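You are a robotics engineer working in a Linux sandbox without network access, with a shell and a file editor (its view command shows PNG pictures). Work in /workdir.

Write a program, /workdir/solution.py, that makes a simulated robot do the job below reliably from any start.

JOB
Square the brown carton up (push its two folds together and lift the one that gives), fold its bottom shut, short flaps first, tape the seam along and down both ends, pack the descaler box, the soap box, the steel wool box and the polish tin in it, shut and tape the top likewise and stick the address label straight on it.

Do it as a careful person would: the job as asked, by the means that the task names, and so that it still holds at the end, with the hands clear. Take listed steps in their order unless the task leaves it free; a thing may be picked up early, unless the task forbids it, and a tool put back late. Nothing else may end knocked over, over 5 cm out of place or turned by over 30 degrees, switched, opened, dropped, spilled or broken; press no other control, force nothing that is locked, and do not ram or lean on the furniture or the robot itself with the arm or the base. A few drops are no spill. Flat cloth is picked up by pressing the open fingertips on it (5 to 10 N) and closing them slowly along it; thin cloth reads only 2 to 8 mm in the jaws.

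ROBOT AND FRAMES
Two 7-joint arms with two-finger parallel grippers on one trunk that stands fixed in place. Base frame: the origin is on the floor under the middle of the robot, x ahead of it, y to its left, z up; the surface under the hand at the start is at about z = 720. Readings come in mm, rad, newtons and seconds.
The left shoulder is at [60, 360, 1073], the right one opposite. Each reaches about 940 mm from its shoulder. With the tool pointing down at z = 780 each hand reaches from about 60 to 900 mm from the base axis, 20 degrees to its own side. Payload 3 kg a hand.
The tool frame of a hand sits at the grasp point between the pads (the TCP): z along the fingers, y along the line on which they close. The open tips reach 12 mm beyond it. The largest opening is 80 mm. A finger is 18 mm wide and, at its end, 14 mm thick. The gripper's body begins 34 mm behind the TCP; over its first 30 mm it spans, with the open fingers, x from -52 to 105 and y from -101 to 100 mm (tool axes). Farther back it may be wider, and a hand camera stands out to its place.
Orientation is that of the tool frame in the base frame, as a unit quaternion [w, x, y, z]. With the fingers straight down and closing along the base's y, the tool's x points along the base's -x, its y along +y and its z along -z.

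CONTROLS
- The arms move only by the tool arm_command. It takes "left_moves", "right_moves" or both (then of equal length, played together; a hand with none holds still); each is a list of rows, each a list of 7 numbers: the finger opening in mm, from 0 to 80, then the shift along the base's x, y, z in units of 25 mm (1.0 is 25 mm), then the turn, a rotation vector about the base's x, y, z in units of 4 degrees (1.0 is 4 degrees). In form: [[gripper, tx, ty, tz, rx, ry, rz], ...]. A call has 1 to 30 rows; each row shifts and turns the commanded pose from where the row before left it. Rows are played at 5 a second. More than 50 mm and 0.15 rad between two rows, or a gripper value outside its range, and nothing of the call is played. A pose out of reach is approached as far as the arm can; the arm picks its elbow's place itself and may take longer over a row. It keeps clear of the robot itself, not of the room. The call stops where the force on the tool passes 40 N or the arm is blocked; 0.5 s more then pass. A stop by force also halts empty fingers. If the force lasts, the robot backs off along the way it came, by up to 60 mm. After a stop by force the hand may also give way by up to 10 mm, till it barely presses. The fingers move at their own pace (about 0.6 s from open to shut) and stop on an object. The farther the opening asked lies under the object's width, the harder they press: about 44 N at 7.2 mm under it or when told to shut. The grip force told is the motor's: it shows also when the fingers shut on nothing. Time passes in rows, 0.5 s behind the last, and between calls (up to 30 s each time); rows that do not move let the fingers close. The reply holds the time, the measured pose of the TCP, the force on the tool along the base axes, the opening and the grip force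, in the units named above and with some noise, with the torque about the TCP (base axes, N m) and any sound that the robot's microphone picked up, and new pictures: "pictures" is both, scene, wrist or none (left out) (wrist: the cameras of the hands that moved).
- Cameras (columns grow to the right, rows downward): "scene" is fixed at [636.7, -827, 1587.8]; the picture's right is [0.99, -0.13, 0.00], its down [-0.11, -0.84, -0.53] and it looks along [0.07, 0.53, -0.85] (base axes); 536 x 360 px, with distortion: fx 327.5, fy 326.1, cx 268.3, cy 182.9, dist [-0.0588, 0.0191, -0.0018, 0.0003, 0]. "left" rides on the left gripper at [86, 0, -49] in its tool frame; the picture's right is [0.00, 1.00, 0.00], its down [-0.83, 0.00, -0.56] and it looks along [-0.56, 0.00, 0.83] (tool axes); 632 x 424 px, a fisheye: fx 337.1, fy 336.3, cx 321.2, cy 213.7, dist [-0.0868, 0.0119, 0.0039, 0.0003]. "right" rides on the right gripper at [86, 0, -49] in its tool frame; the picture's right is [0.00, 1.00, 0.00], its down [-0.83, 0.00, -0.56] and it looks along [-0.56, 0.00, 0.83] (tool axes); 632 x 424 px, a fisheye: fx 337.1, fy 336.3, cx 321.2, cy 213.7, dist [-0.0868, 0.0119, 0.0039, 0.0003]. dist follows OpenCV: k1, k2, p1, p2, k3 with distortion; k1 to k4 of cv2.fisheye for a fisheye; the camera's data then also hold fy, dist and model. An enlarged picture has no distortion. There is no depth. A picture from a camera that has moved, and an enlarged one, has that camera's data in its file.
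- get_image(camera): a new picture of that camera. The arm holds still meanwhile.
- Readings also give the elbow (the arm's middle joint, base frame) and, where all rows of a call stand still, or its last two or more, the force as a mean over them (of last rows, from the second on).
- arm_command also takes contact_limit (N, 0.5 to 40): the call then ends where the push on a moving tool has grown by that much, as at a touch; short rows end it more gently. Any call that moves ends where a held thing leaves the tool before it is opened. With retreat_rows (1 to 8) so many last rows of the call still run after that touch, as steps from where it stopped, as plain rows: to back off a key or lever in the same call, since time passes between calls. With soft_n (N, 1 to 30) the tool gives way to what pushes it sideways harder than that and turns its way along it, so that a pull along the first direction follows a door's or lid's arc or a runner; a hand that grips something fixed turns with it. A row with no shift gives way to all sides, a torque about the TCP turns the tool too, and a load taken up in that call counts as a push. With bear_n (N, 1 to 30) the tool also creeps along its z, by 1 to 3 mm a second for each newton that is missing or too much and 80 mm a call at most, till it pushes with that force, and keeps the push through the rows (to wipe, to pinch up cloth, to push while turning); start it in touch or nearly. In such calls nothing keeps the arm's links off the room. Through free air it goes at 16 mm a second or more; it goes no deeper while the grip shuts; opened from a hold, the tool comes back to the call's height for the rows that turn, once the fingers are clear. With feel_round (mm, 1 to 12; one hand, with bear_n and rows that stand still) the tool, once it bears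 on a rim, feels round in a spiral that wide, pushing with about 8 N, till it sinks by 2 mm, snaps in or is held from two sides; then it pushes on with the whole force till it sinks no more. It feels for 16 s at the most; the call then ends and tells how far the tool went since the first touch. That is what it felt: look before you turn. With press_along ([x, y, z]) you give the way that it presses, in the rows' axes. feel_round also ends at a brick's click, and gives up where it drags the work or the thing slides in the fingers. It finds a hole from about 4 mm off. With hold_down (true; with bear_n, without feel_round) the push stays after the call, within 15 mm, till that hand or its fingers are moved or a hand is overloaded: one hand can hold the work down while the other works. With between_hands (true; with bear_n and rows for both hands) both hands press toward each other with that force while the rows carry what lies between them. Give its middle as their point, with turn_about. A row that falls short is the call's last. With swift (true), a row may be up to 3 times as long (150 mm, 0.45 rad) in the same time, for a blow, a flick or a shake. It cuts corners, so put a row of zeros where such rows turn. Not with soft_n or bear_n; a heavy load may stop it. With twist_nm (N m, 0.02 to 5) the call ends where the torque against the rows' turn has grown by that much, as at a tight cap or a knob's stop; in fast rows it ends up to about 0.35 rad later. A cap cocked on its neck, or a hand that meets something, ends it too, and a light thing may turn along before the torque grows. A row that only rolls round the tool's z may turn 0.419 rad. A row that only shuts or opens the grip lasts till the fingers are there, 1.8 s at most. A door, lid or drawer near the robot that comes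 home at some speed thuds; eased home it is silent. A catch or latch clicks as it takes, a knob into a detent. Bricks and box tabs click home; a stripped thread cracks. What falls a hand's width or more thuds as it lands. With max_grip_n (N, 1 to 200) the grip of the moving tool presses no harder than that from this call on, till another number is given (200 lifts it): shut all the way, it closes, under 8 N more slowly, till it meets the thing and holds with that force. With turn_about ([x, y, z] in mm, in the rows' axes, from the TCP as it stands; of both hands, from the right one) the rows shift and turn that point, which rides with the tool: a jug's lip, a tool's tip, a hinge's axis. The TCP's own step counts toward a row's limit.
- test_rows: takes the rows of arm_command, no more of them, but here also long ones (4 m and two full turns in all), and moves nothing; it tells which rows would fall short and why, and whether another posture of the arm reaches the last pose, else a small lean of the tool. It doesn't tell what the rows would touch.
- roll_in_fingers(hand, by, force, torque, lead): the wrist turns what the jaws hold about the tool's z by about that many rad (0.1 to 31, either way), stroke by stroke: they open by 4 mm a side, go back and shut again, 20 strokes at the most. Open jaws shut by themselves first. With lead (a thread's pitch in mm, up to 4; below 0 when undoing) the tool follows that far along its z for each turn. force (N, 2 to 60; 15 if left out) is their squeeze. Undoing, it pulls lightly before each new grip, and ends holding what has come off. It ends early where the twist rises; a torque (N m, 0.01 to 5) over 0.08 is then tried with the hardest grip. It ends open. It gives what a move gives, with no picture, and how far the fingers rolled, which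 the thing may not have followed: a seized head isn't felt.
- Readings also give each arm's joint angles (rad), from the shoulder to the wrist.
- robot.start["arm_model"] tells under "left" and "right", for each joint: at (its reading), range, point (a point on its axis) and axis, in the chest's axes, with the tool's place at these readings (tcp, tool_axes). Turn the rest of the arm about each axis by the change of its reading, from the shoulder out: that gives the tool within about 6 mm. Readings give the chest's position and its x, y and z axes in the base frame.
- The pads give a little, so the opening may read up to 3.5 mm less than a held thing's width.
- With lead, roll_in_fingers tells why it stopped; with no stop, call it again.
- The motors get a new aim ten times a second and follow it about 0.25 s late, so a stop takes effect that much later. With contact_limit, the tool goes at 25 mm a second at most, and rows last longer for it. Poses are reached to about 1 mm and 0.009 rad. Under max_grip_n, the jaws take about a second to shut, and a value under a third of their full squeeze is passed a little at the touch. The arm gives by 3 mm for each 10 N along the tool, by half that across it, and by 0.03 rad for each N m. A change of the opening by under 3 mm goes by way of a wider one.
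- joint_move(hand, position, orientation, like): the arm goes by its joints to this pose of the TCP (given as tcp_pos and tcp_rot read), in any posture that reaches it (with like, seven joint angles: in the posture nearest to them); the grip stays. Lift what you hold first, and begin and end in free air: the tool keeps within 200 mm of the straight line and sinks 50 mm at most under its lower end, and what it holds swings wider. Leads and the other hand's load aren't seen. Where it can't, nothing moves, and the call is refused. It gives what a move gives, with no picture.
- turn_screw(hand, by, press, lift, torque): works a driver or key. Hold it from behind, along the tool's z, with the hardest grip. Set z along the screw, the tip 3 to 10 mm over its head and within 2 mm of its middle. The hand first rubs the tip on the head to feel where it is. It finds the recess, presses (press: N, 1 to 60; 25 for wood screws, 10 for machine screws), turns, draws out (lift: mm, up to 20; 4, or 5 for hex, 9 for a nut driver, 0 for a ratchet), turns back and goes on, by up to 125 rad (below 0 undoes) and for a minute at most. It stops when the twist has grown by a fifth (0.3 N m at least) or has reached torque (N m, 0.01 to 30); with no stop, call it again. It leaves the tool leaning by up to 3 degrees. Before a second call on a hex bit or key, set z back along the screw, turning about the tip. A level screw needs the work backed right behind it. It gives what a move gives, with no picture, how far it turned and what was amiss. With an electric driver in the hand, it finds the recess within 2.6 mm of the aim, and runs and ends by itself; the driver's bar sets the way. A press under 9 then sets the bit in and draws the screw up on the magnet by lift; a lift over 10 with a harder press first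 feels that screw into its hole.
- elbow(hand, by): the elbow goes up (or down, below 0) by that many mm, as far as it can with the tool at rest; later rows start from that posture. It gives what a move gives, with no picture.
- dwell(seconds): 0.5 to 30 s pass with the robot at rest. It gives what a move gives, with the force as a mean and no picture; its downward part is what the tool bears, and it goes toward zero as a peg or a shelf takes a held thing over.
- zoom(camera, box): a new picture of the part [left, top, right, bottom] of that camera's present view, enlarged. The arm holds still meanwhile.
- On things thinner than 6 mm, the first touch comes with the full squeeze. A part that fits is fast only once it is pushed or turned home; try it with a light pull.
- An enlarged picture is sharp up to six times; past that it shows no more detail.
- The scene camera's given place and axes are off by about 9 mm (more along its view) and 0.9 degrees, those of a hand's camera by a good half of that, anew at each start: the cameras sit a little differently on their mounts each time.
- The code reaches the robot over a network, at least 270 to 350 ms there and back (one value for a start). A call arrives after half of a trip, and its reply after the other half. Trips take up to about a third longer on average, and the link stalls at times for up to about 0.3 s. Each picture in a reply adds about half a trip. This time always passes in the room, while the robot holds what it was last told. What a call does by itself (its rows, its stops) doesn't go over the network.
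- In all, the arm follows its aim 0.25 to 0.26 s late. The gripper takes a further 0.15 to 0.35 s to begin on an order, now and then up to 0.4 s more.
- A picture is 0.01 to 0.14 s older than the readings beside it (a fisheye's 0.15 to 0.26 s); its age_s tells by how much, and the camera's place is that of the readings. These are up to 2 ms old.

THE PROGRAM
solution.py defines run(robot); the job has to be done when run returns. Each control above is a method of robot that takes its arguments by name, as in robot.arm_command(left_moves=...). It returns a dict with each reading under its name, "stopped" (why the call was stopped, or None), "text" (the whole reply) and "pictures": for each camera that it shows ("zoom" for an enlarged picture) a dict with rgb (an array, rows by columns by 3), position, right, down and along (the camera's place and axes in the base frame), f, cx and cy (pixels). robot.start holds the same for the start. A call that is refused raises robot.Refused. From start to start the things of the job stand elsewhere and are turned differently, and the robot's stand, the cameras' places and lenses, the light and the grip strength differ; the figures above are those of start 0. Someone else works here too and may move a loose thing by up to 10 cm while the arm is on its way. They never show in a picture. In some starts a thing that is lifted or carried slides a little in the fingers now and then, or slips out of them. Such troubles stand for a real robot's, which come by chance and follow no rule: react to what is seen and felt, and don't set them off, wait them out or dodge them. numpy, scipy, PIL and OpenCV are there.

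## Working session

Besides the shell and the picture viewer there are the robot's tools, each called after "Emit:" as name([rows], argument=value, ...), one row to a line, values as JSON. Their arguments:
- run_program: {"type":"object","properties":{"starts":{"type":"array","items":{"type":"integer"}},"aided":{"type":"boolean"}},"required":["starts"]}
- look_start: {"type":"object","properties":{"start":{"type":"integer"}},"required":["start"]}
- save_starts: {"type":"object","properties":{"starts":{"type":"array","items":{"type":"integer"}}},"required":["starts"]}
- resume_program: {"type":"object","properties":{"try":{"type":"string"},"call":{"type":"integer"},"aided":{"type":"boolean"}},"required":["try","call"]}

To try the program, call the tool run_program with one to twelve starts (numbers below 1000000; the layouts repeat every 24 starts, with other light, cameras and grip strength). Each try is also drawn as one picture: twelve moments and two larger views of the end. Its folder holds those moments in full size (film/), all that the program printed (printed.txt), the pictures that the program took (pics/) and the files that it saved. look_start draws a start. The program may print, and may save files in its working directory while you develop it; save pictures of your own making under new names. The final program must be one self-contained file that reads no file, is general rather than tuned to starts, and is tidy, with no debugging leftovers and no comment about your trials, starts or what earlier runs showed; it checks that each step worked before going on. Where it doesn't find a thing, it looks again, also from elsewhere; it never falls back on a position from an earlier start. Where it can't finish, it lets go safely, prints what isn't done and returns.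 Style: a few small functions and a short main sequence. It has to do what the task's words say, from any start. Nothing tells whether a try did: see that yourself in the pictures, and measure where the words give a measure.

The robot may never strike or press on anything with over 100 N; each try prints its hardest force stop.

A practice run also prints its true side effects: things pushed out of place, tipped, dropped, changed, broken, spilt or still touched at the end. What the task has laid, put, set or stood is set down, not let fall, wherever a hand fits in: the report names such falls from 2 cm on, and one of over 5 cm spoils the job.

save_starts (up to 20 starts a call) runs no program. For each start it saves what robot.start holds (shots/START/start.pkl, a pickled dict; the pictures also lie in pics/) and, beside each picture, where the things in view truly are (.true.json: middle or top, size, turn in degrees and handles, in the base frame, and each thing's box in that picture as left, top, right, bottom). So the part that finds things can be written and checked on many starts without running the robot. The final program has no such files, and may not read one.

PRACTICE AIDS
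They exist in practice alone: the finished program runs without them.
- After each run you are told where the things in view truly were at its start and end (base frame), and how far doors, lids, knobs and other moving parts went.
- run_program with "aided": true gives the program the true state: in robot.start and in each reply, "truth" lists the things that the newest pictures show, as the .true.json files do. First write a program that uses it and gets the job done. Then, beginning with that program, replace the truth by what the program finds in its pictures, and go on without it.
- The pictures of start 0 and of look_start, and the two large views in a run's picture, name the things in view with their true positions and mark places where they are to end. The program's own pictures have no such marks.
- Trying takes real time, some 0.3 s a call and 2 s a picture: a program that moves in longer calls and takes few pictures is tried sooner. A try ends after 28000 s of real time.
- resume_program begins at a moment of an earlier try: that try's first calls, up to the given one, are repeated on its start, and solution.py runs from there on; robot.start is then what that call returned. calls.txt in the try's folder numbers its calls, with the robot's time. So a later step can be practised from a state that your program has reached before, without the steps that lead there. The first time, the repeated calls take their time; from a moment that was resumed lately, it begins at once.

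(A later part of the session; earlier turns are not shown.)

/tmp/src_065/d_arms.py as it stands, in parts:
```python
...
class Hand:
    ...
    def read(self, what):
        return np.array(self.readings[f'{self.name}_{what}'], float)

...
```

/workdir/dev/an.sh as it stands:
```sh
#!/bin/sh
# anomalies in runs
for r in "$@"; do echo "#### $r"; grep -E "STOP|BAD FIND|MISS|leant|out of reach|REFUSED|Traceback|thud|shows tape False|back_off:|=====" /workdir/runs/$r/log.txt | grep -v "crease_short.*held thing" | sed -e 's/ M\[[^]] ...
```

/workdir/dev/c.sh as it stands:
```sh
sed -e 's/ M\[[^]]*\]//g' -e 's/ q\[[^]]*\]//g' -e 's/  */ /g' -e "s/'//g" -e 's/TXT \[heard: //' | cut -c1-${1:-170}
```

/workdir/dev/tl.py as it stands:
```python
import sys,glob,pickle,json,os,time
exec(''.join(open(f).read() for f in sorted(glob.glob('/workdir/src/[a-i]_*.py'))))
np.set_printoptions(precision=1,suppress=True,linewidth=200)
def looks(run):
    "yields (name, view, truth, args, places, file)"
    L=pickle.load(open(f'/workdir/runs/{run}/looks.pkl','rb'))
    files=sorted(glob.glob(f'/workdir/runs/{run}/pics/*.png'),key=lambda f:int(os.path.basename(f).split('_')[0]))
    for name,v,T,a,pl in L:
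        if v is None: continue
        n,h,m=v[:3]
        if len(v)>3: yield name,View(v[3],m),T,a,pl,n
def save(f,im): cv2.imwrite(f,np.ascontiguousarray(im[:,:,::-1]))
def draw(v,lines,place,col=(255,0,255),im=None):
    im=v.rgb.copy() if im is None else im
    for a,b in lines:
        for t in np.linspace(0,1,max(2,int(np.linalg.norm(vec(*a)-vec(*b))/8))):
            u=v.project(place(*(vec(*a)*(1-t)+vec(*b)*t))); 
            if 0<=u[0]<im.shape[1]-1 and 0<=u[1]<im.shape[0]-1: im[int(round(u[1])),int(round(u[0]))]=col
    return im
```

View /workdir/runs/065_start65/film.png

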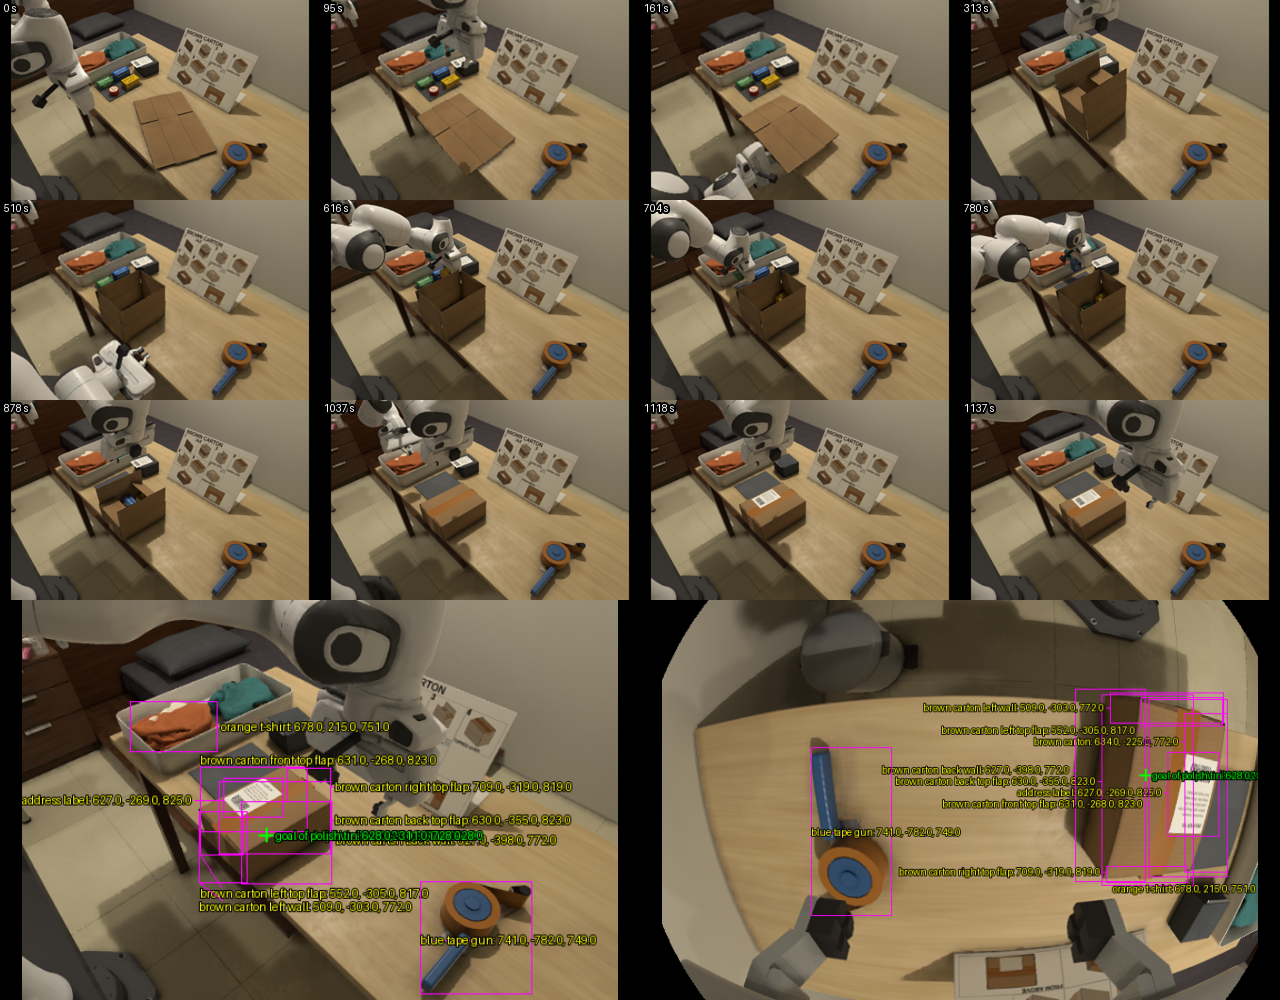

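Emit:
run_program(starts=[25,30,31,34], aided=true)

```text
start 25: the program ran to its end; ended at 1053 s after 441 calls; force stops 0; side effects: none; picture: runs/066_start25/film.png
truly, at the start (base frame, mm): brown carton middle [688.0, -225.0, 722.0], turned -89.0 degrees; descaler box middle [615.0, -31.0, 751.0], turned -170.0 degrees; brown carton inside top [644.0, -226.0, 809.0], turned -89.0 degrees; soap box middle [723.0, -12.0, 742.0], turned -170.0 degrees; steel wool box middle [599.0, 60.0, 747.0], turned -170.0 degrees; polish tin middle [708.0, 79.0, 741.0], turned 100.0 degrees; address label middle [858.0, 61.0, 795.0], turned -79.0 degrees; brown carton front bottom flap middle [595.0, -227.0, 722.0], turned to -0.0 degrees (shut 90.0, open 0.0); brown carton left bottom flap middle [598.0, -192.0, 729.0], turned to 0.1 degrees (shut 90.0, open 0.0); brown carton back bottom flap middle [598.0, -397.0, 732.0], turned to 0.1 degrees (shut 90.0, open 0.0); brown carton left wall middle [688.0, -190.0, 729.0], turned to 2.0 degrees (shut 90.0, open 0.0); brown carton back wall middle [692.0, -395.0, 732.0], turned to 178.0 degrees (shut 90.0, open 0.0); orange t-shirt middle [678.0, 315.0, 751.0]; grey board middle [661.0, 23.0, 723.0], turned 100.0 degrees; brown carton left top flap middle [778.0, -188.0, 729.0], turned to 0.1 degrees (shut 90.0, open 0.0); brown carton front top flap middle [782.0, -223.0, 722.0], turned to -0.0 degrees (shut 90.0, open 0.0)
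truly, at the end (base frame, mm): brown carton middle [633.0, -227.0, 772.0], turned -3.0 degrees; descaler box middle [637.0, -285.0, 780.0], turned -92.0 degrees; soap box middle [638.0, -276.0, 739.0], turned -93.0 degrees; steel wool box middle [720.0, -282.0, 748.0], turned -88.0 degrees; polish tin middle [628.0, -359.0, 739.0], turned -23.0 degrees; address label middle [634.0, -268.0, 825.0], turned -93.0 degrees; brown carton back top flap middle [633.0, -358.0, 823.0], turned to 90.0 degrees (shut 90.0, open 0.0); brown carton back wall middle [631.0, -401.0, 772.0], turned to 92.1 degrees (shut 90.0, open 0.0); blue tape gun middle [730.0, -654.0, 749.0], turned 6.0 degrees; orange t-shirt middle [678.0, 315.0, 751.0]; brown carton left top flap middle [553.0, -309.0, 816.0], turned to 93.7 degrees (shut 90.0, open 0.0); brown carton right top flap middle [711.0, -319.0, 819.0], turned to 89.9 degrees (shut 90.0, open 0.0); brown carton front top flap middle [631.0, -270.0, 823.0], turned to 90.2 degrees (shut 90.0, open 0.0); brown carton left wall middle [510.0, -309.0, 772.0], turned to 87.9 degrees (shut 90.0, open 0.0); brown carton back bottom flap middle [633.0, -358.0, 722.0], turned to 90.0 degrees (shut 90.0, open 0.0)
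truly, parts that move: brown carton front bottom flap turns from 90 (shut) to 0 (open) degrees: -0 at the start, -0 to 90.4 on the way, 90 at the end; brown carton left bottom flap turns from 90 (shut) to 0 (open) degrees: 0.1 at the start, -0 to 154.3 on the way, 89.7 at the end; brown carton back bottom flap turns from 90 (shut) to 0 (open) degrees: 0.1 at the start, -3.1 to 90.3 on the way, 90 at the end; brown carton left wall turns from 90 (shut) to 0 (open) degrees: 2 at the start, 2 to 132.7 on the way, 87.9 at the end; brown carton back wall turns from 90 (shut) to 0 (open) degrees: 178 at the start, 47.3 to 178 on the way, 92.1 at the end; brown carton left top flap turns from 90 (shut) to 0 (open) degrees: 0.1 at the start, 0.1 to 155.9 on the way, 93.7 at the end; brown carton front top flap turns from 90 (shut) to 0 (open) degrees: -0 at the start, -0.7 to 90.4 on the way, 90.2 at the end; brown carton back top flap turns from 90 (shut) to 0 (open) degrees: 0.1 at the start, -7.3 to 90.3 on the way, 90 at the end

start 30: the program ran to its end; ended at 1148 s after 446 calls; force stops 1, the hardest at 57 N; side effects: none; picture: runs/066_start30/film.png
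truly, at the start (base frame, mm): brown carton middle [747.0, -272.0, 722.0], turned -97.0 degrees; descaler box middle [701.0, -45.0, 751.0], turned -98.0 degrees; brown carton inside top [702.0, -267.0, 808.0], turned -97.0 degrees; soap box middle [717.0, 64.0, 742.0], turned -98.0 degrees; steel wool box middle [610.0, -31.0, 747.0], turned -98.0 degrees; polish tin middle [626.0, 78.0, 741.0], turned 172.0 degrees; address label middle [852.0, 66.0, 795.0], turned -94.0 degrees; orange t-shirt middle [678.0, 315.0, 751.0]; grey board middle [664.0, 16.0, 723.0], turned 172.0 degrees; brown carton front bottom flap middle [654.0, -261.0, 722.0], turned to 0.0 degrees (shut 90.0, open 0.0); brown carton back bottom flap middle [634.0, -430.0, 732.0], turned to 0.0 degrees (shut 90.0, open 0.0); brown carton left bottom flap middle [662.0, -227.0, 729.0], turned to 0.0 degrees (shut 90.0, open 0.0); brown carton back wall middle [727.0, -441.0, 732.0], turned to 178.0 degrees (shut 90.0, open 0.0); wash basket middle [800.0, 305.0, 762.0], turned -90.0 degrees; brown carton left wall middle [751.0, -238.0, 729.0], turned to 2.0 degrees (shut 90.0, open 0.0); label feeder middle [878.0, 64.0, 757.0], turned -94.0 degrees
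truly, at the end (base frame, mm): brown carton middle [593.0, -218.0, 772.0], turned -22.0 degrees; descaler box middle [572.0, -272.0, 780.0], turned -112.0 degrees; soap box middle [578.0, -264.0, 739.0], turned -112.0 degrees; steel wool box middle [657.0, -298.0, 748.0], turned -106.0 degrees; polish tin middle [540.0, -342.0, 739.0], turned -1.0 degrees; address label middle [852.0, 66.0, 795.0], turned -94.0 degrees; brown carton front top flap middle [577.0, -258.0, 823.0], turned to 90.1 degrees (shut 90.0, open 0.0); brown carton left top flap middle [491.0, -269.0, 819.0], turned to 90.8 degrees (shut 90.0, open 0.0); brown carton back top flap middle [550.0, -341.0, 825.0], turned to 87.7 degrees (shut 90.0, open 0.0); brown carton right top flap middle [636.0, -329.0, 819.0], turned to 89.9 degrees (shut 90.0, open 0.0); brown carton left wall middle [450.0, -255.0, 772.0], turned to 88.1 degrees (shut 90.0, open 0.0); brown carton front bottom flap middle [577.0, -258.0, 722.0], turned to 90.0 degrees (shut 90.0, open 0.0); brown carton right wall middle [677.0, -344.0, 772.0], turned to 88.1 degrees (shut 90.0, open 0.0); brown carton back wall middle [534.0, -381.0, 772.0], turned to 91.9 degrees (shut 90.0, open 0.0); brown carton left bottom flap middle [491.0, -269.0, 725.0], turned to 89.7 degrees (shut 90.0, open 0.0); brown carton back bottom flap middle [550.0, -341.0, 722.0], turned to 90.0 degrees (shut 90.0, open 0.0)
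truly, parts that move: brown carton front bottom flap turns from 90 (shut) to 0 (open) degrees: 0 at the start, 0 to 90.4 on the way, 90 at the end; brown carton back bottom flap turns from 90 (shut) to 0 (open) degrees: 0 at the start, -3 to 90.4 on the way, 90 at the end; brown carton left bottom flap turns from 90 (shut) to 0 (open) degrees: 0 at the start, 0 to 158.9 on the way, 89.7 at the end; brown carton back wall turns from 90 (shut) to 0 (open) degrees: 178 at the start, 47.2 to 178 on the way, 91.9 at the end; brown carton left wall turns from 90 (shut) to 0 (open) degrees: 2 at the start, 2 to 132.8 on the way, 88.1 at the end; brown carton back top flap turns from 90 (shut) to 0 (open) degrees: 0 at the start, -9.3 to 90.3 on the way, 87.7 at the end; brown carton front top flap turns from 90 (shut) to 0 (open) degrees: 0 at the start, -1.5 to 90.3 on the way, 90.1 at the end; brown carton left top flap turns from 90 (shut) to 0 (open) degrees: 0 at the start, 0 to 157.6 on the way, 90.8 at the end
Stopped: the tape gun was not found. Not done: tape the top, stick the label on

start 31: the program ran to its end; ended at 529 s after 214 calls; force stops 0; side effects: none; picture: runs/066_start31/film.png
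truly, at the start (base frame, mm): brown carton middle [705.0, -239.0, 722.0], turned -106.0 degrees; descaler box middle [736.0, 135.0, 751.0], turned -3.0 degrees; brown carton inside top [662.0, -227.0, 808.0], turned -106.0 degrees; soap box middle [627.0, 141.0, 742.0], turned -3.0 degrees; steel wool box middle [731.0, 43.0, 747.0], turned -3.0 degrees; polish tin middle [621.0, 50.0, 741.0], turned -93.0 degrees; address label middle [863.0, 94.0, 795.0], turned -87.0 degrees; brown carton back bottom flap middle [569.0, -377.0, 732.0], turned to 0.0 degrees (shut 90.0, open 0.0); brown carton back wall middle [659.0, -403.0, 732.0], turned to 178.0 degrees (shut 90.0, open 0.0); brown carton right bottom flap middle [563.0, -412.0, 725.0], turned to -0.0 degrees (shut 90.0, open 0.0); brown carton front bottom flap middle [614.0, -214.0, 722.0], turned to 0.0 degrees (shut 90.0, open 0.0); brown carton left bottom flap middle [628.0, -181.0, 729.0], turned to 0.0 degrees (shut 90.0, open 0.0); brown carton right wall middle [649.0, -437.0, 725.0], turned to 2.0 degrees (shut 90.0, open 0.0); brown carton left wall middle [714.0, -205.0, 729.0], turned to 2.0 degrees (shut 90.0, open 0.0); grey board middle [679.0, 93.0, 723.0], turned -93.0 degrees; brown carton back top flap middle [749.0, -428.0, 732.0], turned to 0.0 degrees (shut 90.0, open 0.0)
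truly, at the end (base frame, mm): brown carton middle [622.0, -358.0, 856.0], turned -1.0 degrees; descaler box middle [736.0, 135.0, 751.0], turned -3.0 degrees; brown carton inside top [623.0, -271.0, 901.0], turned -1.0 degrees; soap box middle [627.0, 141.0, 742.0], turned -3.0 degrees; steel wool box middle [731.0, 43.0, 747.0], turned -3.0 degrees; polish tin middle [621.0, 50.0, 741.0], turned -93.0 degrees; address label middle [863.0, 94.0, 795.0], turned -87.0 degrees; brown carton front bottom flap middle [622.0, -323.0, 933.0], turned to 53.4 degrees (shut 90.0, open 0.0); brown carton back bottom flap middle [629.0, -217.0, 935.0], turned to 49.0 degrees (shut 90.0, open 0.0); brown carton left bottom flap middle [547.0, -272.0, 903.0], turned to 89.9 degrees (shut 90.0, open 0.0); brown carton right bottom flap middle [704.0, -271.0, 904.0], turned to 89.4 degrees (shut 90.0, open 0.0); brown carton back wall middle [629.0, -184.0, 856.0], turned to 91.9 degrees (shut 90.0, open 0.0); brown carton left wall middle [504.0, -270.0, 856.0], turned to 88.1 degrees (shut 90.0, open 0.0); brown carton left top flap middle [504.0, -270.0, 767.0], turned to 0.0 degrees (shut 90.0, open 0.0); brown carton front top flap middle [622.0, -359.0, 763.0], turned to -1.0 degrees (shut 90.0, open 0.0); brown carton back top flap middle [629.0, -186.0, 763.0], turned to 1.7 degrees (shut 90.0, open 0.0)
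truly, parts that move: brown carton back bottom flap turns from 90 (shut) to 0 (open) degrees: 0 at the start, -3 to 87.3 on the way, 49 at the end; brown carton back wall turns from 90 (shut) to 0 (open) degrees: 178 at the start, 46.4 to 178 on the way, 91.9 at the end; brown carton right bottom flap turns from 90 (shut) to 0 (open) degrees: -0 at the start, -0 to 157.1 on the way, 89.4 at the end; brown carton front bottom flap turns from 90 (shut) to 0 (open) degrees: 0 at the start, 0 to 90.3 on the way, 53.4 at the end; brown carton left bottom flap turns from 90 (shut) to 0 (open) degrees: 0 at the start, 0 to 154.3 on the way, 89.9 at the end; brown carton right wall turns from 90 (shut) to 0 (open) degrees: 2 at the start, 2 to 133.6 on the way, 88.1 at the end; brown carton left wall turns from 90 (shut) to 0 (open) degrees: 2 at the start, 2 to 133.6 on the way, 88.1 at the end; brown carton back top flap turns from 90 (shut) to 0 (open) degrees: 0 at the start, 0 to 5 on the way, 1.7 at the end
Stopped: the tape does not take. Not done: tape the bottom, turn the carton over, pack the goods, fold the top shut, tape the top, stick the label on

start 34: the program ran to its end; ended at 1137 s after 480 calls; force stops 0; side effects: none; picture: runs/066_start34/film.png
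truly, at the start (base frame, mm): brown carton middle [761.0, -216.0, 722.0], turned -95.0 degrees; descaler box middle [753.0, 75.0, 751.0], turned 0.0 degrees; brown carton inside top [717.0, -213.0, 808.0], turned -95.0 degrees; soap box middle [643.0, 76.0, 742.0], turned 0.0 degrees; steel wool box middle [753.0, -17.0, 747.0], turned 0.0 degrees; polish tin middle [643.0, -16.0, 741.0], turned -90.0 degrees; address label middle [873.0, 31.0, 795.0], turned -83.0 degrees; brown carton back bottom flap middle [653.0, -378.0, 732.0], turned to 0.0 degrees (shut 90.0, open 0.0); orange t-shirt middle [678.0, 315.0, 751.0]; grey board middle [698.0, 30.0, 723.0], turned -90.0 degrees; brown carton right bottom flap middle [654.0, -413.0, 725.0], turned to -0.0 degrees (shut 90.0, open 0.0); brown carton front bottom flap middle [668.0, -209.0, 722.0], turned to 0.0 degrees (shut 90.0, open 0.0); brown carton back wall middle [747.0, -386.0, 732.0], turned to 178.0 degrees (shut 90.0, open 0.0); brown carton right wall middle [744.0, -421.0, 725.0], turned to 2.0 degrees (shut 90.0, open 0.0); brown carton left bottom flap middle [675.0, -174.0, 729.0], turned to 0.0 degrees (shut 90.0, open 0.0); wash basket middle [800.0, 305.0, 762.0], turned -90.0 degrees
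truly, at the end (base frame, mm): brown carton middle [636.0, -227.0, 772.0], turned -2.0 degrees; descaler box middle [639.0, -284.0, 780.0], turned 89.0 degrees; address label middle [631.0, -271.0, 825.0], turned -92.0 degrees; brown carton back top flap middle [639.0, -358.0, 823.0], turned to 89.9 degrees (shut 90.0, open 0.0); brown carton back wall middle [637.0, -401.0, 772.0], turned to 92.0 degrees (shut 90.0, open 0.0); blue tape gun middle [720.0, -704.0, 749.0], turned 21.0 degrees; orange t-shirt middle [678.0, 315.0, 751.0]; brown carton left top flap middle [558.0, -311.0, 817.0], turned to 93.1 degrees (shut 90.0, open 0.0); brown carton right top flap middle [715.0, -318.0, 819.0], turned to 89.9 degrees (shut 90.0, open 0.0); brown carton front top flap middle [635.0, -270.0, 823.0], turned to 90.2 degrees (shut 90.0, open 0.0); brown carton left wall middle [515.0, -311.0, 772.0], turned to 88.0 degrees (shut 90.0, open 0.0); brown carton right wall middle [759.0, -317.0, 772.0], turned to 88.0 degrees (shut 90.0, open 0.0)
truly, parts that move: brown carton back bottom flap turns from 90 (shut) to 0 (open) degrees: 0 at the start, -3.1 to 90.4 on the way, 90 at the end; brown carton right bottom flap turns from 90 (shut) to 0 (open) degrees: -0 at the start, -0 to 157.4 on the way, 89.8 at the end; brown carton front bottom flap turns from 90 (shut) to 0 (open) degrees: 0 at the start, 0 to 90.4 on the way, 90 at the end; brown carton back wall turns from 90 (shut) to 0 (open) degrees: 178 at the start, 46.9 to 178 on the way, 92 at the end; brown carton right wall turns from 90 (shut) to 0 (open) degrees: 2 at the start, 2 to 133.1 on the way, 88 at the end; brown carton left bottom flap turns from 90 (shut) to 0 (open) degrees: 0 at the start,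 -0.4 to 157.1 on the way, 89.8 at the end; brown carton back top flap turns from 90 (shut) to 0 (open) degrees: 0 at the start, -7.2 to 90.3 on the way, 89.9 at the end; brown carton left wall turns from 90 (shut) to 0 (open) degrees: 2 at the start, 2 to 133.1 on the way, 88 at the end
```

```bash
cd /workdir; sh dev/an.sh 066_start25 066_start30 066_start31 066_start34; echo; sed -n '/===== 6/,$p' runs/066_start30/log.txt | sh dev/c.sh 190 | head -90
```

```text
#### 066_start25
=0@ 19 =1@ 66 =2@ 116 =3@ 165 =4@ 187 =5@ 299 =6@ 344 =7@ 393 
#### 066_start30
=0@ 19 
 BAD FIND
=1@ 66 =2@ 119 =3@ 168 =4@ 190 =5@ 299 =6@ 346 
412 996s run_gun/tape_near_end:1036 r[382,-230,1004] F[0,1,2] g22.0 TXT [right hand out of reach, : row 5 (row 5: joint 4 at its end (1 is at the shoulder); short by 11.0 mm and 0.07 rad)]
413 998s tape_seam/lay_tape:1085 r[384,-232,1030] F[0,-1,-5] g22.0 TXT [right hand out of reach, : row 3 (row 3: joint 4 at its end (1 is at the shoulder); short by 15.0 mm and 0.0 rad)]
415 1003s back_off/withdraw:414 r[385,-230,1005] F[0,0,1] g34.0 TXT [heard: snap, thud]
418 1009s lay_tape/back_off:422 J r[560,-271,1080] F[0,1,1] g34.0 
 MISS find_gun the tape gun was not found
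 MISS lay_tape the tape gun was not found
445 1148s r[573,-306,1059] F[0,0,0] g79.8 STOP row 2 (left hand): the force on the tool passed its limit at 57 N (the readings are from 
Traceback (most recent call last):

#### 066_start31
=0@ 19 =1@ 73 =2@ 125 
158 410s lay_tape/take_gun:1004 r[633,-612,918] F[0,0,2] g0.0 STOP row 12 (right hand): the held thing left the tool; the commanded pose is now the measured 
 MISS lay_tape stopped in row 12 (right hand): the held thing left the tool; the commanded pose is now the measured one
163 417s tape_seam/back_off:422 J r[560,-612,1079] F[0,0,0] g12.2 

#### 066_start34
=0@ 19 =1@ 73 =2@ 123 =3@ 172 =4@ 194 =5@ 337 =6@ 383 =7@ 432 

===== 6 tape the top after call 346
347 846s tape_seam/find_shut:1067 r[630,-312,1051] F[1,0,0] g80.0 
 shut (630.2,-317.0/-2.6 s0.46) None {frontT: 90, leftT: 91, backT: 85, rightT: 90, backwall: 92, leftB: 90, frontB: 90, backB: 90}
 no truth find_shut brown carton
350 851s take_gun/find_gun:559 r[620,-619,1081] F[1,0,0] g80.0 
 gun (714.8,-680.0/20.1 s0.67)
 no truth find_gun blue tape gun
352 854s lay_tape/take_gun:999 r[680,-710,795] F[1,0,0] g56.0 
353 858s lay_tape/take_gun:1000 r[680,-712,747] F[0,0,0] g56.0 
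354 860s lay_tape/take_gun:1000 r[680,-712,747] F[-1,0,0] g21.7 
 gun in hand [31.3 27.6] [ 0.4 0.1 30.5]
356 862s lay_tape/take_gun:1003 r[680,-712,762] F[0,1,-4] g21.7 
357 866s lay_tape/take_gun:1004 r[620,-617,940] F[-1,0,-4] g22.1 
358 869s run_gun/tape_far_end:1020 r[648,-499,1031] F[0,0,-4] g22.0 
359 872s run_gun/tape_far_end:1021 r[746,-320,1001] F[0,0,-4] g22.0 
 gun in hand [67.1 24.2] [ 0.2 -0.7 27.9]
361 875s run_gun/tape_far_end:1023 r[796,-324,960] F[0,-1,-4] g22.0 
362 877s run_gun/tape_far_end:1024 r[778,-323,960] F[3,1,-4] g22.0 touch rip]
363 879s run_gun/tape_far_end:1025 B r[778,-323,960] F[3,0,-3] g22.0 
364 881s run_gun/tape_far_end:1026 B r[777,-323,1003] F[4,0,-5] g22.1 snap, rip, rip]
365 884s run_gun/tape_far_end:1028 r[700,-319,1019] F[4,0,-1] g23.9 rip]
366 886s run_gun/tape_far_end:1029 B r[700,-319,1016] F[5,-1,-1] g24.0 
367 887s run_gun/press_at:886 l[600,-307,851] F[-1,0,1] g0.3 
368 889s run_gun/press_at:887 l[604,-239,860] F[0,1,0] g0.3 
369 891s run_gun/press_at:888 l[605,-241,840] F[0,-1,0] g0.3 touch 
370 893s run_gun/press_at:889 B l[605,-241,839] F[-3,2,16] g0.3 
371 900s lay_tape/run_gun:1058 B r[482,-305,965] F[2,3,9] g39.0 rip, rip, rip]
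372 902s run_gun/tape_near_end:1036 r[406,-308,925] F[1,1,1] g32.8 rip]
373 904s run_gun/tape_near_end:1037 B r[405,-307,925] F[0,0,2] g32.8 
374 907s run_gun/tape_near_end:1039 r[343,-303,863] F[-1,1,5] g32.4 rip]
375 910s run_gun/tape_near_end:1040 B r[347,-304,863] F[-1,1,5] g32.4 
376 911s run_gun/tape_near_end:1041 B r[350,-304,873] F[-1,-1,0] g32.4 
377 914s run_gun/tape_near_end:1045 r[418,-306,939] F[-2,1,10] g33.9 rip]
378 915s run_gun/tape_near_end:1046 r[369,-304,1039] F[0,0,-3] g21.9 rip]
379 916s tape_seam/lay_tape:1085 r[370,-304,1048] F[0,0,-4] g21.9 
380 919s tape_seam/lay_tape:1086 r[441,-457,1059] F[0,0,-4] g21.9 snap]
381 923s lay_tape/return_gun:1009 r[679,-711,898] F[0,0,-4] g21.9 
382 925s lay_tape/return_gun:1010 r[679,-712,800] F[-1,0,-4] g21.9 
383 928s lay_tape/return_gun:1011 r[680,-712,748] F[0,0,-3] g21.9 touch 
384 930s lay_tape/return_gun:1012 r[679,-712,748] F[0,1,0] g56.0 
385 932s lay_tape/return_gun:1013 r[681,-712,947] F[0,0,-1] g56.0 
386 937s lay_tape/find_shut:1067 r[630,-317,1058] F[0,0,-1] g80.0 
 shut (565.6,-307.4/-22.4 s0.47) ([597.0, -228.0, 772.0], -23.0, 90) {frontT: 90, rightT: 90, leftT: 91, backT: 89, frontB: 90, leftB: 90, backB: 90, backwall: 92}
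 ERR(-0.2,1.3/0.6)
 state False ([597.0, -228.0, 772.0], -23.0, 90) {frontT: 90, rightT: 90, leftT: 91, backT: 89, frontB: 90, leftB: 90, backB: 90, backwall: 92} []
390 945s take_gun/find_gun:559 r[621,-622,1080] F[1,0,0] g80.0 
 gun (727.4,-674.6/20.1 s0.67)
 no truth find_gun blue tape gun
392 949s lay_tape/take_gun:999 r[692,-704,799] F[0,0,-1] g55.8 
393 953s lay_tape/take_gun:1000 r[691,-705,749] F[0,0,0] g55.8 
394 955s lay_tape/take_gun:1000 r[691,-705,750] F[1,-1,1] g22.0 
 gun in hand [35. 31.1] [ 1.9 0.7 27.6]
396 957s lay_tape/take_gun:1003 r[691,-707,763] F[0,0,-4] g22.0 
397 961s lay_tape/take_gun:1004 r[621,-607,940] F[0,0,-4] g22.0 
398 965s run_gun/tape_far_end:1020 r[576,-518,1030] F[1,0,-3] g22.0 
399 968s run_gun/tape_far_end:1021 r[673,-353,996] F[-1,0,-4] g22.0 
 gun in hand [29.8 30.8] [ 1.6 0.3 28.5]
401 970s run_gun/tape_far_end:1023 r[720,-372,955] F[1,0,-5] g22.0 
402 972s run_gun/tape_far_end:1024 r[704,-365,956] F[2,-1,-5] g22.0 touch rip]
403 974s run_gun/tape_far_end:1025 B r[704,-364,957] F[4,-2,-3] g22.0 
404 976s run_gun/tape_far_end:1026 B r[702,-364,1004] F[4,-2,-4] g22.0 snap, rip]
405 979s run_gun/tape_far_end:1028 r[629,-333,1021] F[2,-1,5] g23.1 rip]
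406 981s run_gun/tape_far_end:1029 B r[629,-332,1022] F[1,0,4] g23.1 
407 982s run_gun/press_at:886 l[604,-240,850] F[0,0,0] g0.3 
408 983s run_gun/press_at:887 l[567,-226,860] F[0,0,0] g0.3 
409 986s run_gun/press_at:888 l[566,-226,840] F[0,0,0] g0.3 touch 
410 988s run_gun/press_at:889 B l[567,-227,839] F[-4,3,16] g0.3 
411 994s lay_tape/run_gun:1058 B r[432,-252,1024] F[1,1,3] g22.0 rip, rip, rip, rip]
412 996s run_gun/tape_near_end:1036 r[382,-230,1004] F[0,1,2] g22.0 TXT [right hand out of reach, approached as far as the arm can: row 5 (row 5: joint 4 at its end (1 is at the shoulder); s
413 998s tape_seam/lay_tape:1085 r[384,-232,1030] F[0,-1,-5] g22.0 TXT [right hand out of reach, approached as far as the arm can: row 3 (row 3: joint 4 at its end (1 is at the shoulder); sh
414 1001s back_off/withdraw:413 r[384,-230,1005] F[0,-1,-2] g22.0 touch 
415 1003s back_off/withdraw:414 r[385,-230,1005] F[0,0,1] g34.0 snap, thud]
416 1005s back_off/withdraw:416 r[369,-272,1005] F[0,0,1] g34.0 
417 1006s back_off/withdraw:418 r[369,-272,1005] F[0,0,0] g34.0 
418 1009s lay_tape/back_off:422 J r[560,-271,1080] F[0,1,1] g34.0 
419 1013s lay_tape/find_shut:1067 r[566,-308,1059] F[0,0,-1] g79.8 
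 shut (566.4,-307.8/-22.6 s0.52) ([597.0, -228.0, 772.0], -23.0, 90) {frontT: 90, leftT: 91, backT: 89, frontB: 90, rightT: 90, leftB: 90, backB: 90, backwall: 92}
 ERR(0.6,0.9/0.4)
 state False ([597.0, -228.0, 772.0], -23.0, 90) {frontT: 90, leftT: 91, backT: 89, frontB: 90, rightT: 90, leftB: 90, backB: 90, backwall: 92} []
423 1020s take_gun/find_gun:559 r[619,-621,1079] F[0,0,0] g79.8 
425 1026s take_gun/find_gun:559 r[572,-681,1080] F[0,0,0] g79.8 
427 1033s take_gun/find_gun:560 r[661,-490,1080] F[0,0,1] g79.8 
429 1066s take_gun/find_gun:560 r[569,-683,1081] F[-1,0,0] g79.8 
431 1098s take_gun/find_gun:560 r[622,-620,1081] F[0,0,1] g79.8 
 MISS find_gun the tape gun was not found
 gun None
 no truth find_gun blue tape gun
 MISS lay_tape the tape gun was not found
 state ([597.0, -228.0, 772.0], -23.0, 90) {frontT: 90, leftT: 91, backT: 88, frontB: 90, rightT: 90, leftB: 90, backB: 90, backwall: 92} []
434 1131s withdraw:414 r[621,-621,1080] F[1,-1,0] g79.8 
```

```bash
cd /workdir && sed -n '/===== 2/,$p' runs/066_start31/log.txt | sh dev/c.sh 170 | head -130
```

```text
===== 2 tape the bottom after call 125
126 340s tape_seam/find_shut:1067 r[632,-310,1137] F[0,-1,1] g79.9 
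 shut (632.4,-302.2/2.7 s0.49) ([634.0, -389.0, 856.0], 3.0, 90) {frontB: 90, leftB: 90, backB: 85, rightB: 90, backwall: 92, frontT: -3}
 ERR(0.1,0.3/-0.3)
129 345s take_gun/find_gun:559 r[619,-579,1080] F[0,1,0] g79.9 
 gun (724.4,-640.6/17.0 s0.71)
 no truth find_gun blue tape gun
131 348s lay_tape/take_gun:999 r[688,-669,799] F[1,0,0] g56.1 
132 352s lay_tape/take_gun:1000 r[689,-669,749] F[0,0,0] g56.1 
133 354s lay_tape/take_gun:1000 r[690,-670,749] F[0,-1,0] g22.0 
 gun in hand [35.1 36.9] [-2.5 0.7 27.9]
135 356s lay_tape/take_gun:1003 r[690,-671,764] F[0,1,-4] g22.0 
136 360s lay_tape/take_gun:1004 r[619,-603,939] F[0,0,-5] g22.0 
137 363s run_gun/tape_far_end:1020 r[648,-477,1116] F[-1,0,-4] g22.0 
138 366s run_gun/tape_far_end:1021 r[750,-296,1084] F[0,0,-4] g22.0 
 gun in hand [20.9 49.5] [-4.6 0.5 15. ]
140 368s tape_seam/lay_tape:1085 r[750,-295,1151] F[-1,0,-4] g22.0 
141 372s tape_seam/lay_tape:1086 r[439,-459,1146] F[0,0,-4] g22.6 
142 376s lay_tape/return_gun:1009 r[690,-670,898] F[1,1,-3] g22.2 
143 378s lay_tape/return_gun:1010 r[690,-670,800] F[0,0,-1] g22.2 
144 382s lay_tape/return_gun:1011 r[690,-670,750] F[-1,1,0] g22.2 touch 
145 384s lay_tape/return_gun:1012 r[689,-670,750] F[0,0,1] g55.9 
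146 386s lay_tape/return_gun:1013 r[691,-670,952] F[1,-1,0] g55.9 
147 390s lay_tape/find_shut:1067 r[632,-303,1143] F[0,0,0] g79.7 
 shut (632.4,-302.2/2.7 s0.54) ([634.0, -389.0, 856.0], 3.0, 90) {frontB: 90, leftB: 90, backB: 85, rightB: 90, backwall: 92, frontT: -3}
 ERR(0.1,0.3/-0.3)
 state False ([634.0, -389.0, 856.0], 3.0, 90) {frontB: 90, leftB: 90, backB: 85, rightB: 90, backwall: 92, frontT: -3} []
151 395s take_gun/find_gun:559 r[619,-581,1078] F[0,0,0] g79.7 
 gun (726.4,-639.4/17.7 s0.71)
 no truth find_gun blue tape gun
153 398s lay_tape/take_gun:999 r[692,-667,801] F[1,0,-1] g56.1 
154 402s lay_tape/take_gun:1000 r[691,-667,750] F[-1,1,0] g56.1 
155 404s lay_tape/take_gun:1000 r[691,-667,750] F[-1,0,0] g22.0 
 gun in hand [36.2 38.1] [-2.9 0.5 27.6]
157 406s lay_tape/take_gun:1003 r[691,-666,765] F[0,1,-4] g22.0 
158 410s lay_tape/take_gun:1004 r[633,-612,918] F[0,0,2] g0.0 STOP row 12 (right hand): the held thing left the tool; the commanded pose is now the measured 
 MISS lay_tape stopped in row 12 (right hand): the held thing left the tool; the commanded pose is now the measured one
 state ([634.0, -389.0, 856.0], 2.0, 90) {frontB: 90, leftB: 90, backB: 85, rightB: 90, backwall: 92, frontT: -3, backT: 5} [(blue tape gun, [646.0, -634.0, 749.0], 12.0,
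160 412s back_off/withdraw:414 r[633,-612,915] F[0,0,0] g12.2 
161 414s back_off/withdraw:416 r[633,-613,959] F[0,1,-1] g12.2 
162 415s back_off/withdraw:418 r[633,-612,1021] F[0,1,0] g12.2 
163 417s tape_seam/back_off:422 J r[560,-612,1079] F[0,0,0] g12.2 
164 420s take_gun/find_gun:559 r[621,-579,1082] F[0,1,0] g80.0 
 gun (647.0,-632.0/12.3 s0.67)
 no truth find_gun blue tape gun
166 426s lay_tape/take_gun:999 r[609,-659,798] F[1,-1,0] g56.1 
167 429s lay_tape/take_gun:1000 r[608,-660,748] F[0,-1,0] g56.1 
168 432s lay_tape/take_gun:1000 r[608,-659,748] F[1,0,2] g22.1 
 gun in hand [33.6 35.5] [-0.9 0.4 29.3]
170 434s lay_tape/take_gun:1003 r[607,-659,761] F[0,1,-4] g22.1 
171 437s lay_tape/take_gun:1004 r[619,-602,940] F[0,-1,-4] g22.1 
172 441s run_gun/tape_far_end:1020 r[648,-478,1116] F[0,1,-4] g22.1 
173 443s run_gun/tape_far_end:1021 r[749,-296,1083] F[0,0,-5] g22.1 
 gun in hand [20.9 91.5] [-1.8 0.2 16.5]
175 446s tape_seam/lay_tape:1085 r[749,-297,1150] F[0,0,-4] g22.1 
176 449s tape_seam/lay_tape:1086 r[438,-461,1147] F[0,1,-4] g22.8 
177 454s lay_tape/return_gun:1009 r[689,-668,897] F[0,1,-5] g21.8 
178 456s lay_tape/return_gun:1010 r[690,-668,797] F[0,-1,-1] g21.8 
179 459s lay_tape/return_gun:1011 r[690,-668,749] F[0,-1,-3] g21.8 touch 
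180 461s lay_tape/return_gun:1012 r[689,-668,749] F[0,0,0] g56.0 
181 463s lay_tape/return_gun:1013 r[689,-665,949] F[0,0,-1] g56.0 
182 467s lay_tape/find_shut:1067 r[630,-303,1144] F[0,0,0] g79.8 
 shut (633.0,-302.6/2.7 s0.54) ([635.0, -390.0, 856.0], 2.0, 90) {frontB: 90, leftB: 90, backB: 85, rightB: 90, backwall: 92, frontT: -2}
 ERR(-1.7,0.9/0.7)
 state False ([635.0, -390.0, 856.0], 2.0, 90) {frontB: 90, leftB: 90, backB: 85, rightB: 90, backwall: 92, frontT: -2} []
186 473s take_gun/find_gun:559 r[621,-580,1082] F[0,1,-1] g79.8 
 gun (729.0,-637.0/17.4 s0.71)
 no truth find_gun blue tape gun
188 476s lay_tape/take_gun:999 r[692,-668,797] F[0,0,-1] g56.1 
189 480s lay_tape/take_gun:1000 r[694,-666,747] F[0,0,1] g56.1 
190 482s lay_tape/take_gun:1000 r[694,-666,747] F[-1,0,2] g22.0 
 gun in hand [32.9 34.8] [-2.5 0.4 30.1]
192 484s lay_tape/take_gun:1003 r[693,-665,761] F[0,1,-5] g22.0 
193 487s lay_tape/take_gun:1004 r[621,-600,940] F[0,0,-4] g22.0 
194 491s run_gun/tape_far_end:1020 r[651,-477,1117] F[0,0,-4] g22.0 
195 494s run_gun/tape_far_end:1021 r[751,-294,1085] F[0,-1,-4] g22.0 
 gun in hand [14.9 11.2] [-3.8 0.1 18.3]
197 496s tape_seam/lay_tape:1085 r[752,-295,1148] F[0,0,-4] g22.0 
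198 499s tape_seam/lay_tape:1086 r[442,-459,1148] F[0,1,-4] g22.0 
199 504s lay_tape/return_gun:1009 r[688,-670,896] F[0,0,-4] g22.0 
200 506s lay_tape/return_gun:1010 r[690,-668,797] F[1,0,-2] g22.0 
201 509s lay_tape/return_gun:1011 r[688,-668,748] F[2,0,-2] g22.0 touch 
202 511s lay_tape/return_gun:1012 r[688,-668,748] F[0,0,0] g56.3 
203 513s lay_tape/return_gun:1013 r[688,-667,949] F[0,1,1] g56.3 
204 517s lay_tape/find_shut:1067 r[634,-302,1144] F[0,-1,-1] g79.9 
 shut (633.4,-301.2/2.7 s0.53) ([635.0, -389.0, 856.0], 2.0, 90) {frontB: 90, leftB: 90, backB: 85, rightB: 90, backwall: 92, frontT: -2}
 ERR(-1.3,1.3/0.7)
 state False ([635.0, -389.0, 856.0], 2.0, 90) {frontB: 90, leftB: 90, backB: 85, rightB: 90, backwall: 92, frontT: -2} []
208 521s withdraw:414 r[633,-302,1143] F[0,0,-1] g79.9 
209 522s withdraw:416 r[634,-317,1186] F[0,-1,0] g79.9 
210 524s withdraw:418 r[634,-317,1186] F[0,0,-1] g79.9 
211 526s withdraw:414 l[604,-308,923] F[1,-1,17] g11.8 
212 527s withdraw:416 l[602,-273,943] F[0,-2,2] g11.9 
213 528s withdraw:418 l[601,-271,1008] F[0,0,0] g11.9 
END 213 ([622.0, -358.0, 856.0], -1.0, 90) {frontB: 53, leftB: 90, backB: 49, rightB: 89, backwall: 92}
```

```bash
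cd /workdir && ls runs/066_start30 runs/066_start30/film; head -3 runs/066_start30/calls.txt; grep -h "^ *shut" runs/06[56]_*/log.txt | grep -oE "(back|front)[BT]': [0-9]+" | awk -F': ' '$2>50 && $2<90{print $1,$2}' | sort | uniq -c; for r in 065_start52 065_start59 065_start65 065_start53 066_start25 066_start34 066_start30; do echo $r; grep -E "tape_far_end:102[689]|run_gun:1058" runs/$r/log.txt | sh dev/c.sh 110 | tail -4; done
```

```text
runs/066_start30:
calls.txt
film
film.png
log.txt
looks.pkl
pics
printed.txt
solution.py
state0.pkl
state1.pkl
state2.pkl
state3.pkl
state4.pkl
state5.pkl
state6.pkl

runs/066_start30/film:
00_0s.png
01_91s.png
02_172s.png
03_286s.png
04_478s.png
05_564s.png
06_660s.png
07_728s.png
08_840s.png
09_1015s.png
10_1099s.png
11_1148s.png
1 0.9 s arm_command
2 3.4 s arm_command
3 6.7 s arm_command
      6 backB' 85
      2 backB' 86
      2 backB' 87
      1 backB' 88
      2 backT' 85
      1 backT' 86
      1 backT' 88
      2 backT' 89
065_start52
364 892s run_gun/tape_far_end:1026 B r[781,-316,1002] F[5,0,-4] g22.1 snap, rip, rip]
365 895s run_gun/tape_far_end:1028 r[702,-314,1020] F[0,0,2] g22.1 rip]
366 896s run_gun/tape_far_end:1029 B r[702,-314,1020] F[0,0,3] g22.1 
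371 911s lay_tape/run_gun:1058 B r[492,-311,1019] F[1,0,4] g22.1 rip, rip, rip, rip, rip, rip]
065_start59
363 878s run_gun/tape_far_end:1026 B r[787,-315,1003] F[5,0,-4] g21.9 rip]
364 881s run_gun/tape_far_end:1028 r[707,-317,1019] F[1,-1,0] g21.9 rip]
365 882s run_gun/tape_far_end:1029 B r[707,-317,1018] F[-1,0,4] g21.9 
370 896s lay_tape/run_gun:1058 B r[496,-319,1018] F[0,1,4] g21.9 rip, rip, rip, rip, rip, rip]
065_start65
393 966s run_gun/tape_far_end:1026 B r[778,-317,1004] F[6,-1,-4] g21.8 rip]
394 969s run_gun/tape_far_end:1028 r[700,-317,1018] F[0,0,-4] g21.8 rip]
395 971s run_gun/tape_far_end:1029 B r[700,-316,1017] F[-1,0,5] g21.8 
400 985s lay_tape/run_gun:1058 B r[490,-300,1017] F[2,0,5] g21.8 rip, rip, rip, rip, rip]
065_start53
389 947s run_gun/tape_far_end:1026 B r[774,-328,1003] F[3,-1,-5] g22.4 snap, rip]
390 950s run_gun/tape_far_end:1028 r[695,-321,1020] F[0,0,-2] g21.9 rip]
391 952s run_gun/tape_far_end:1029 B r[695,-321,1020] F[-1,0,3] g21.9 
396 966s lay_tape/run_gun:1058 B r[484,-308,1020] F[1,0,3] g21.9 rip, rip, rip, rip, rip]
066_start25
362 886s run_gun/tape_far_end:1026 B r[780,-318,1003] F[5,-1,-5] g21.7 snap, rip, rip]
363 888s run_gun/tape_far_end:1028 r[701,-315,1021] F[0,1,4] g21.7 rip]
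364 890s run_gun/tape_far_end:1029 B r[701,-315,1021] F[1,0,5] g21.7 
369 904s lay_tape/run_gun:1058 B r[488,-305,1021] F[0,-1,5] g21.7 rip, rip, rip, rip]
066_start34
401 967s run_gun/tape_far_end:1026 B r[786,-319,1002] F[4,0,-4] g21.7 rip]
402 970s run_gun/tape_far_end:1028 r[706,-316,1020] F[-1,0,-1] g21.7 rip]
403 971s run_gun/tape_far_end:1029 B r[707,-316,1018] F[-1,-1,5] g21.7 
408 985s lay_tape/run_gun:1058 B r[493,-311,1018] F[0,-1,2] g21.7 rip, rip, rip, rip, rip]
066_start30
404 976s run_gun/tape_far_end:1026 B r[702,-364,1004] F[4,-2,-4] g22.0 snap, rip]
405 979s run_gun/tape_far_end:1028 r[629,-333,1021] F[2,-1,5] g23.1 rip]
406 981s run_gun/tape_far_end:1029 B r[629,-332,1022] F[1,0,4] g23.1 
411 994s lay_tape/run_gun:1058 B r[432,-252,1024] F[1,1,3] g22.0 rip, rip, rip, rip]
```

```bash
cd /workdir && grep -E "^\s+shut" runs/06[56]_*/log.txt | sed -e 's/runs\///' -e 's/\/log.txt//' | grep -E "(back|front)[BT]': 8[0-9]" | cut -c1-200 | sed "s/'//g" | cut -c1-175; python3 - <<'EOF'
exec(open('/workdir/dev/tl.py').read())
ims=[]
for name,v,T,a,pl,n in looks('066_start30'):
    if name in('find_shut','held') and 345<n<390: print(name,n); ims.append(v.rgb)
save('/tmp/a.png',np.vstack([np.hstack(ims[:2]),np.hstack(ims[2:4])]))
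EOF
sed -n '/fold_in_turn\/fold_long/,/===== 6/p' runs/066_start30/log.txt | sh dev/c.sh 140
```

```text
065_start52:   shut (638.0,-313.0/1.9 s0.48) ([637.0, -400.0, 856.0], 2.0, 90) {leftB: 94, frontB: 90, backB: 87, rightB: 93, backwall: 92}
065_start52:   shut (633.2,-315.2/-0.4 s0.50) None {frontT: 90, leftT: 94, backT: 86, rightT: 90, backwall: 92, leftB: 90, frontB: 90, backB: 90}
065_start53:   shut (639.2,-307.4/2.9 s0.49) ([641.0, -394.0, 856.0], 3.0, 90) {frontB: 90, leftB: 93, backB: 85, rightB: 92, backwall: 92, frontT: -3}
065_start59:   shut (639.0,-314.7/1.9 s0.50) ([640.0, -402.0, 856.0], 2.0, 90) {leftB: 95, frontB: 90, backB: 86, rightB: 92, backwall: 92, frontT: -2}
065_start59:   shut (637.4,-317.7/0.5 s0.47) ([634.0, -231.0, 772.0], 1.0, 90) {frontT: 90, leftT: 94, backT: 88, rightT: 90, backwall: 92, leftB: 90, frontB: 90, backB: 90}
065_start65:   shut (641.2,-311.8/2.5 s0.52) ([642.0, -399.0, 856.0], 3.0, 90) {leftB: 95, frontB: 90, backB: 88, rightB: 93, backwall: 92, backT: 3}
066_start25:   shut (638.6,-313.2/3.9 s0.49) ([642.0, -401.0, 856.0], 4.0, 90) {leftB: 93, frontB: 90, backB: 87, rightB: 92, backwall: 92}
066_start30:   shut (634.0,-310.4/4.8 s0.45) ([639.0, -399.0, 856.0], 5.0, 90) {leftB: 93, frontB: 90, backB: 86, rightB: 93, backwall: 92}
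066_start30:   shut (630.2,-317.0/-2.6 s0.46) None {frontT: 90, leftT: 91, backT: 85, rightT: 90, backwall: 92, leftB: 90, frontB: 90, backB: 90}
066_start30:   shut (565.6,-307.4/-22.4 s0.47) ([597.0, -228.0, 772.0], -23.0, 90) {frontT: 90, rightT: 90, leftT: 91, backT: 89, frontB: 90, leftB: 90, backB: 90, backwall: 9
066_start30:   shut (566.4,-307.8/-22.6 s0.52) ([597.0, -228.0, 772.0], -23.0, 90) {frontT: 90, leftT: 91, backT: 89, frontB: 90, rightT: 90, leftB: 90, backB: 90, backwall: 9
066_start31:   shut (632.4,-302.2/2.7 s0.49) ([634.0, -389.0, 856.0], 3.0, 90) {frontB: 90, leftB: 90, backB: 85, rightB: 90, backwall: 92, frontT: -3}
066_start31:   shut (632.4,-302.2/2.7 s0.54) ([634.0, -389.0, 856.0], 3.0, 90) {frontB: 90, leftB: 90, backB: 85, rightB: 90, backwall: 92, frontT: -3}
066_start31:   shut (633.0,-302.6/2.7 s0.54) ([635.0, -390.0, 856.0], 2.0, 90) {frontB: 90, leftB: 90, backB: 85, rightB: 90, backwall: 92, frontT: -2}
066_start31:   shut (633.4,-301.2/2.7 s0.53) ([635.0, -389.0, 856.0], 2.0, 90) {frontB: 90, leftB: 90, backB: 85, rightB: 90, backwall: 92, frontT: -2}
066_start34:   shut (633.8,-308.4/4.8 s0.51) ([638.0, -395.0, 856.0], 5.0, 90) {frontB: 90, leftB: 94, backB: 85, rightB: 92, backwall: 92, frontT: -3}
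066_start34:   shut (637.6,-314.8/-1.7 s0.48) ([637.0, -228.0, 772.0], -2.0, 90) {frontT: 90, leftT: 93, backT: 85, rightT: 90, backwall: 92, frontB: 90}
find_shut 348
held 355
held 360
find_shut 387
332 804s fold_in_turn/fold_long:880 l[596,-180,900] F[0,0,0] g0.3 
333 809s fold_in_turn/fold_long:881 l[587,-282,842] F[0,-1,6] g0.3 
334 811s fold_longs/fold_in_turn:925 B l[587,-282,839] F[-3,0,12] g0.3 
335 814s fold_longs/fold_in_turn:926 r[737,-382,969] F[-1,-1,0] g0.1 
336 817s fold_in_turn/right_beside:874 r[659,-489,1017] F[0,0,0] g0.1 
337 821s fold_in_turn/right_beside:875 r[660,-482,895] F[0,0,0] g0.1 
338 823s fold_in_turn/fold_long:880 r[660,-448,896] F[0,0,0] g0.1 
339 828s fold_in_turn/fold_long:881 r[667,-357,841] F[-3,-1,6] g0.1 
340 831s fold_longs/take_over:898 B r[667,-357,839] F[-5,-2,14] g0.1 
341 832s take_over/press_at:886 l[586,-281,854] F[1,2,2] g0.3 
342 833s take_over/press_at:887 l[598,-307,853] F[0,1,2] g0.3 
343 835s take_over/press_at:888 l[600,-307,840] F[0,0,3] g0.3 touch 
344 837s take_over/press_at:889 B l[601,-307,839] F[-3,2,16] g0.3 
345 840s fold_longs/take_over:900 r[667,-486,944] F[0,1,-1] g0.1 
 state ([631.0, -231.0, 772.0], -3.0, 90) {frontT: 90, backT: 85, rightT: 90, leftT: 91, backwall: 92, frontB: 90, backB: 90, leftB: 90, rig
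===== 6 tape the top after call 346
```

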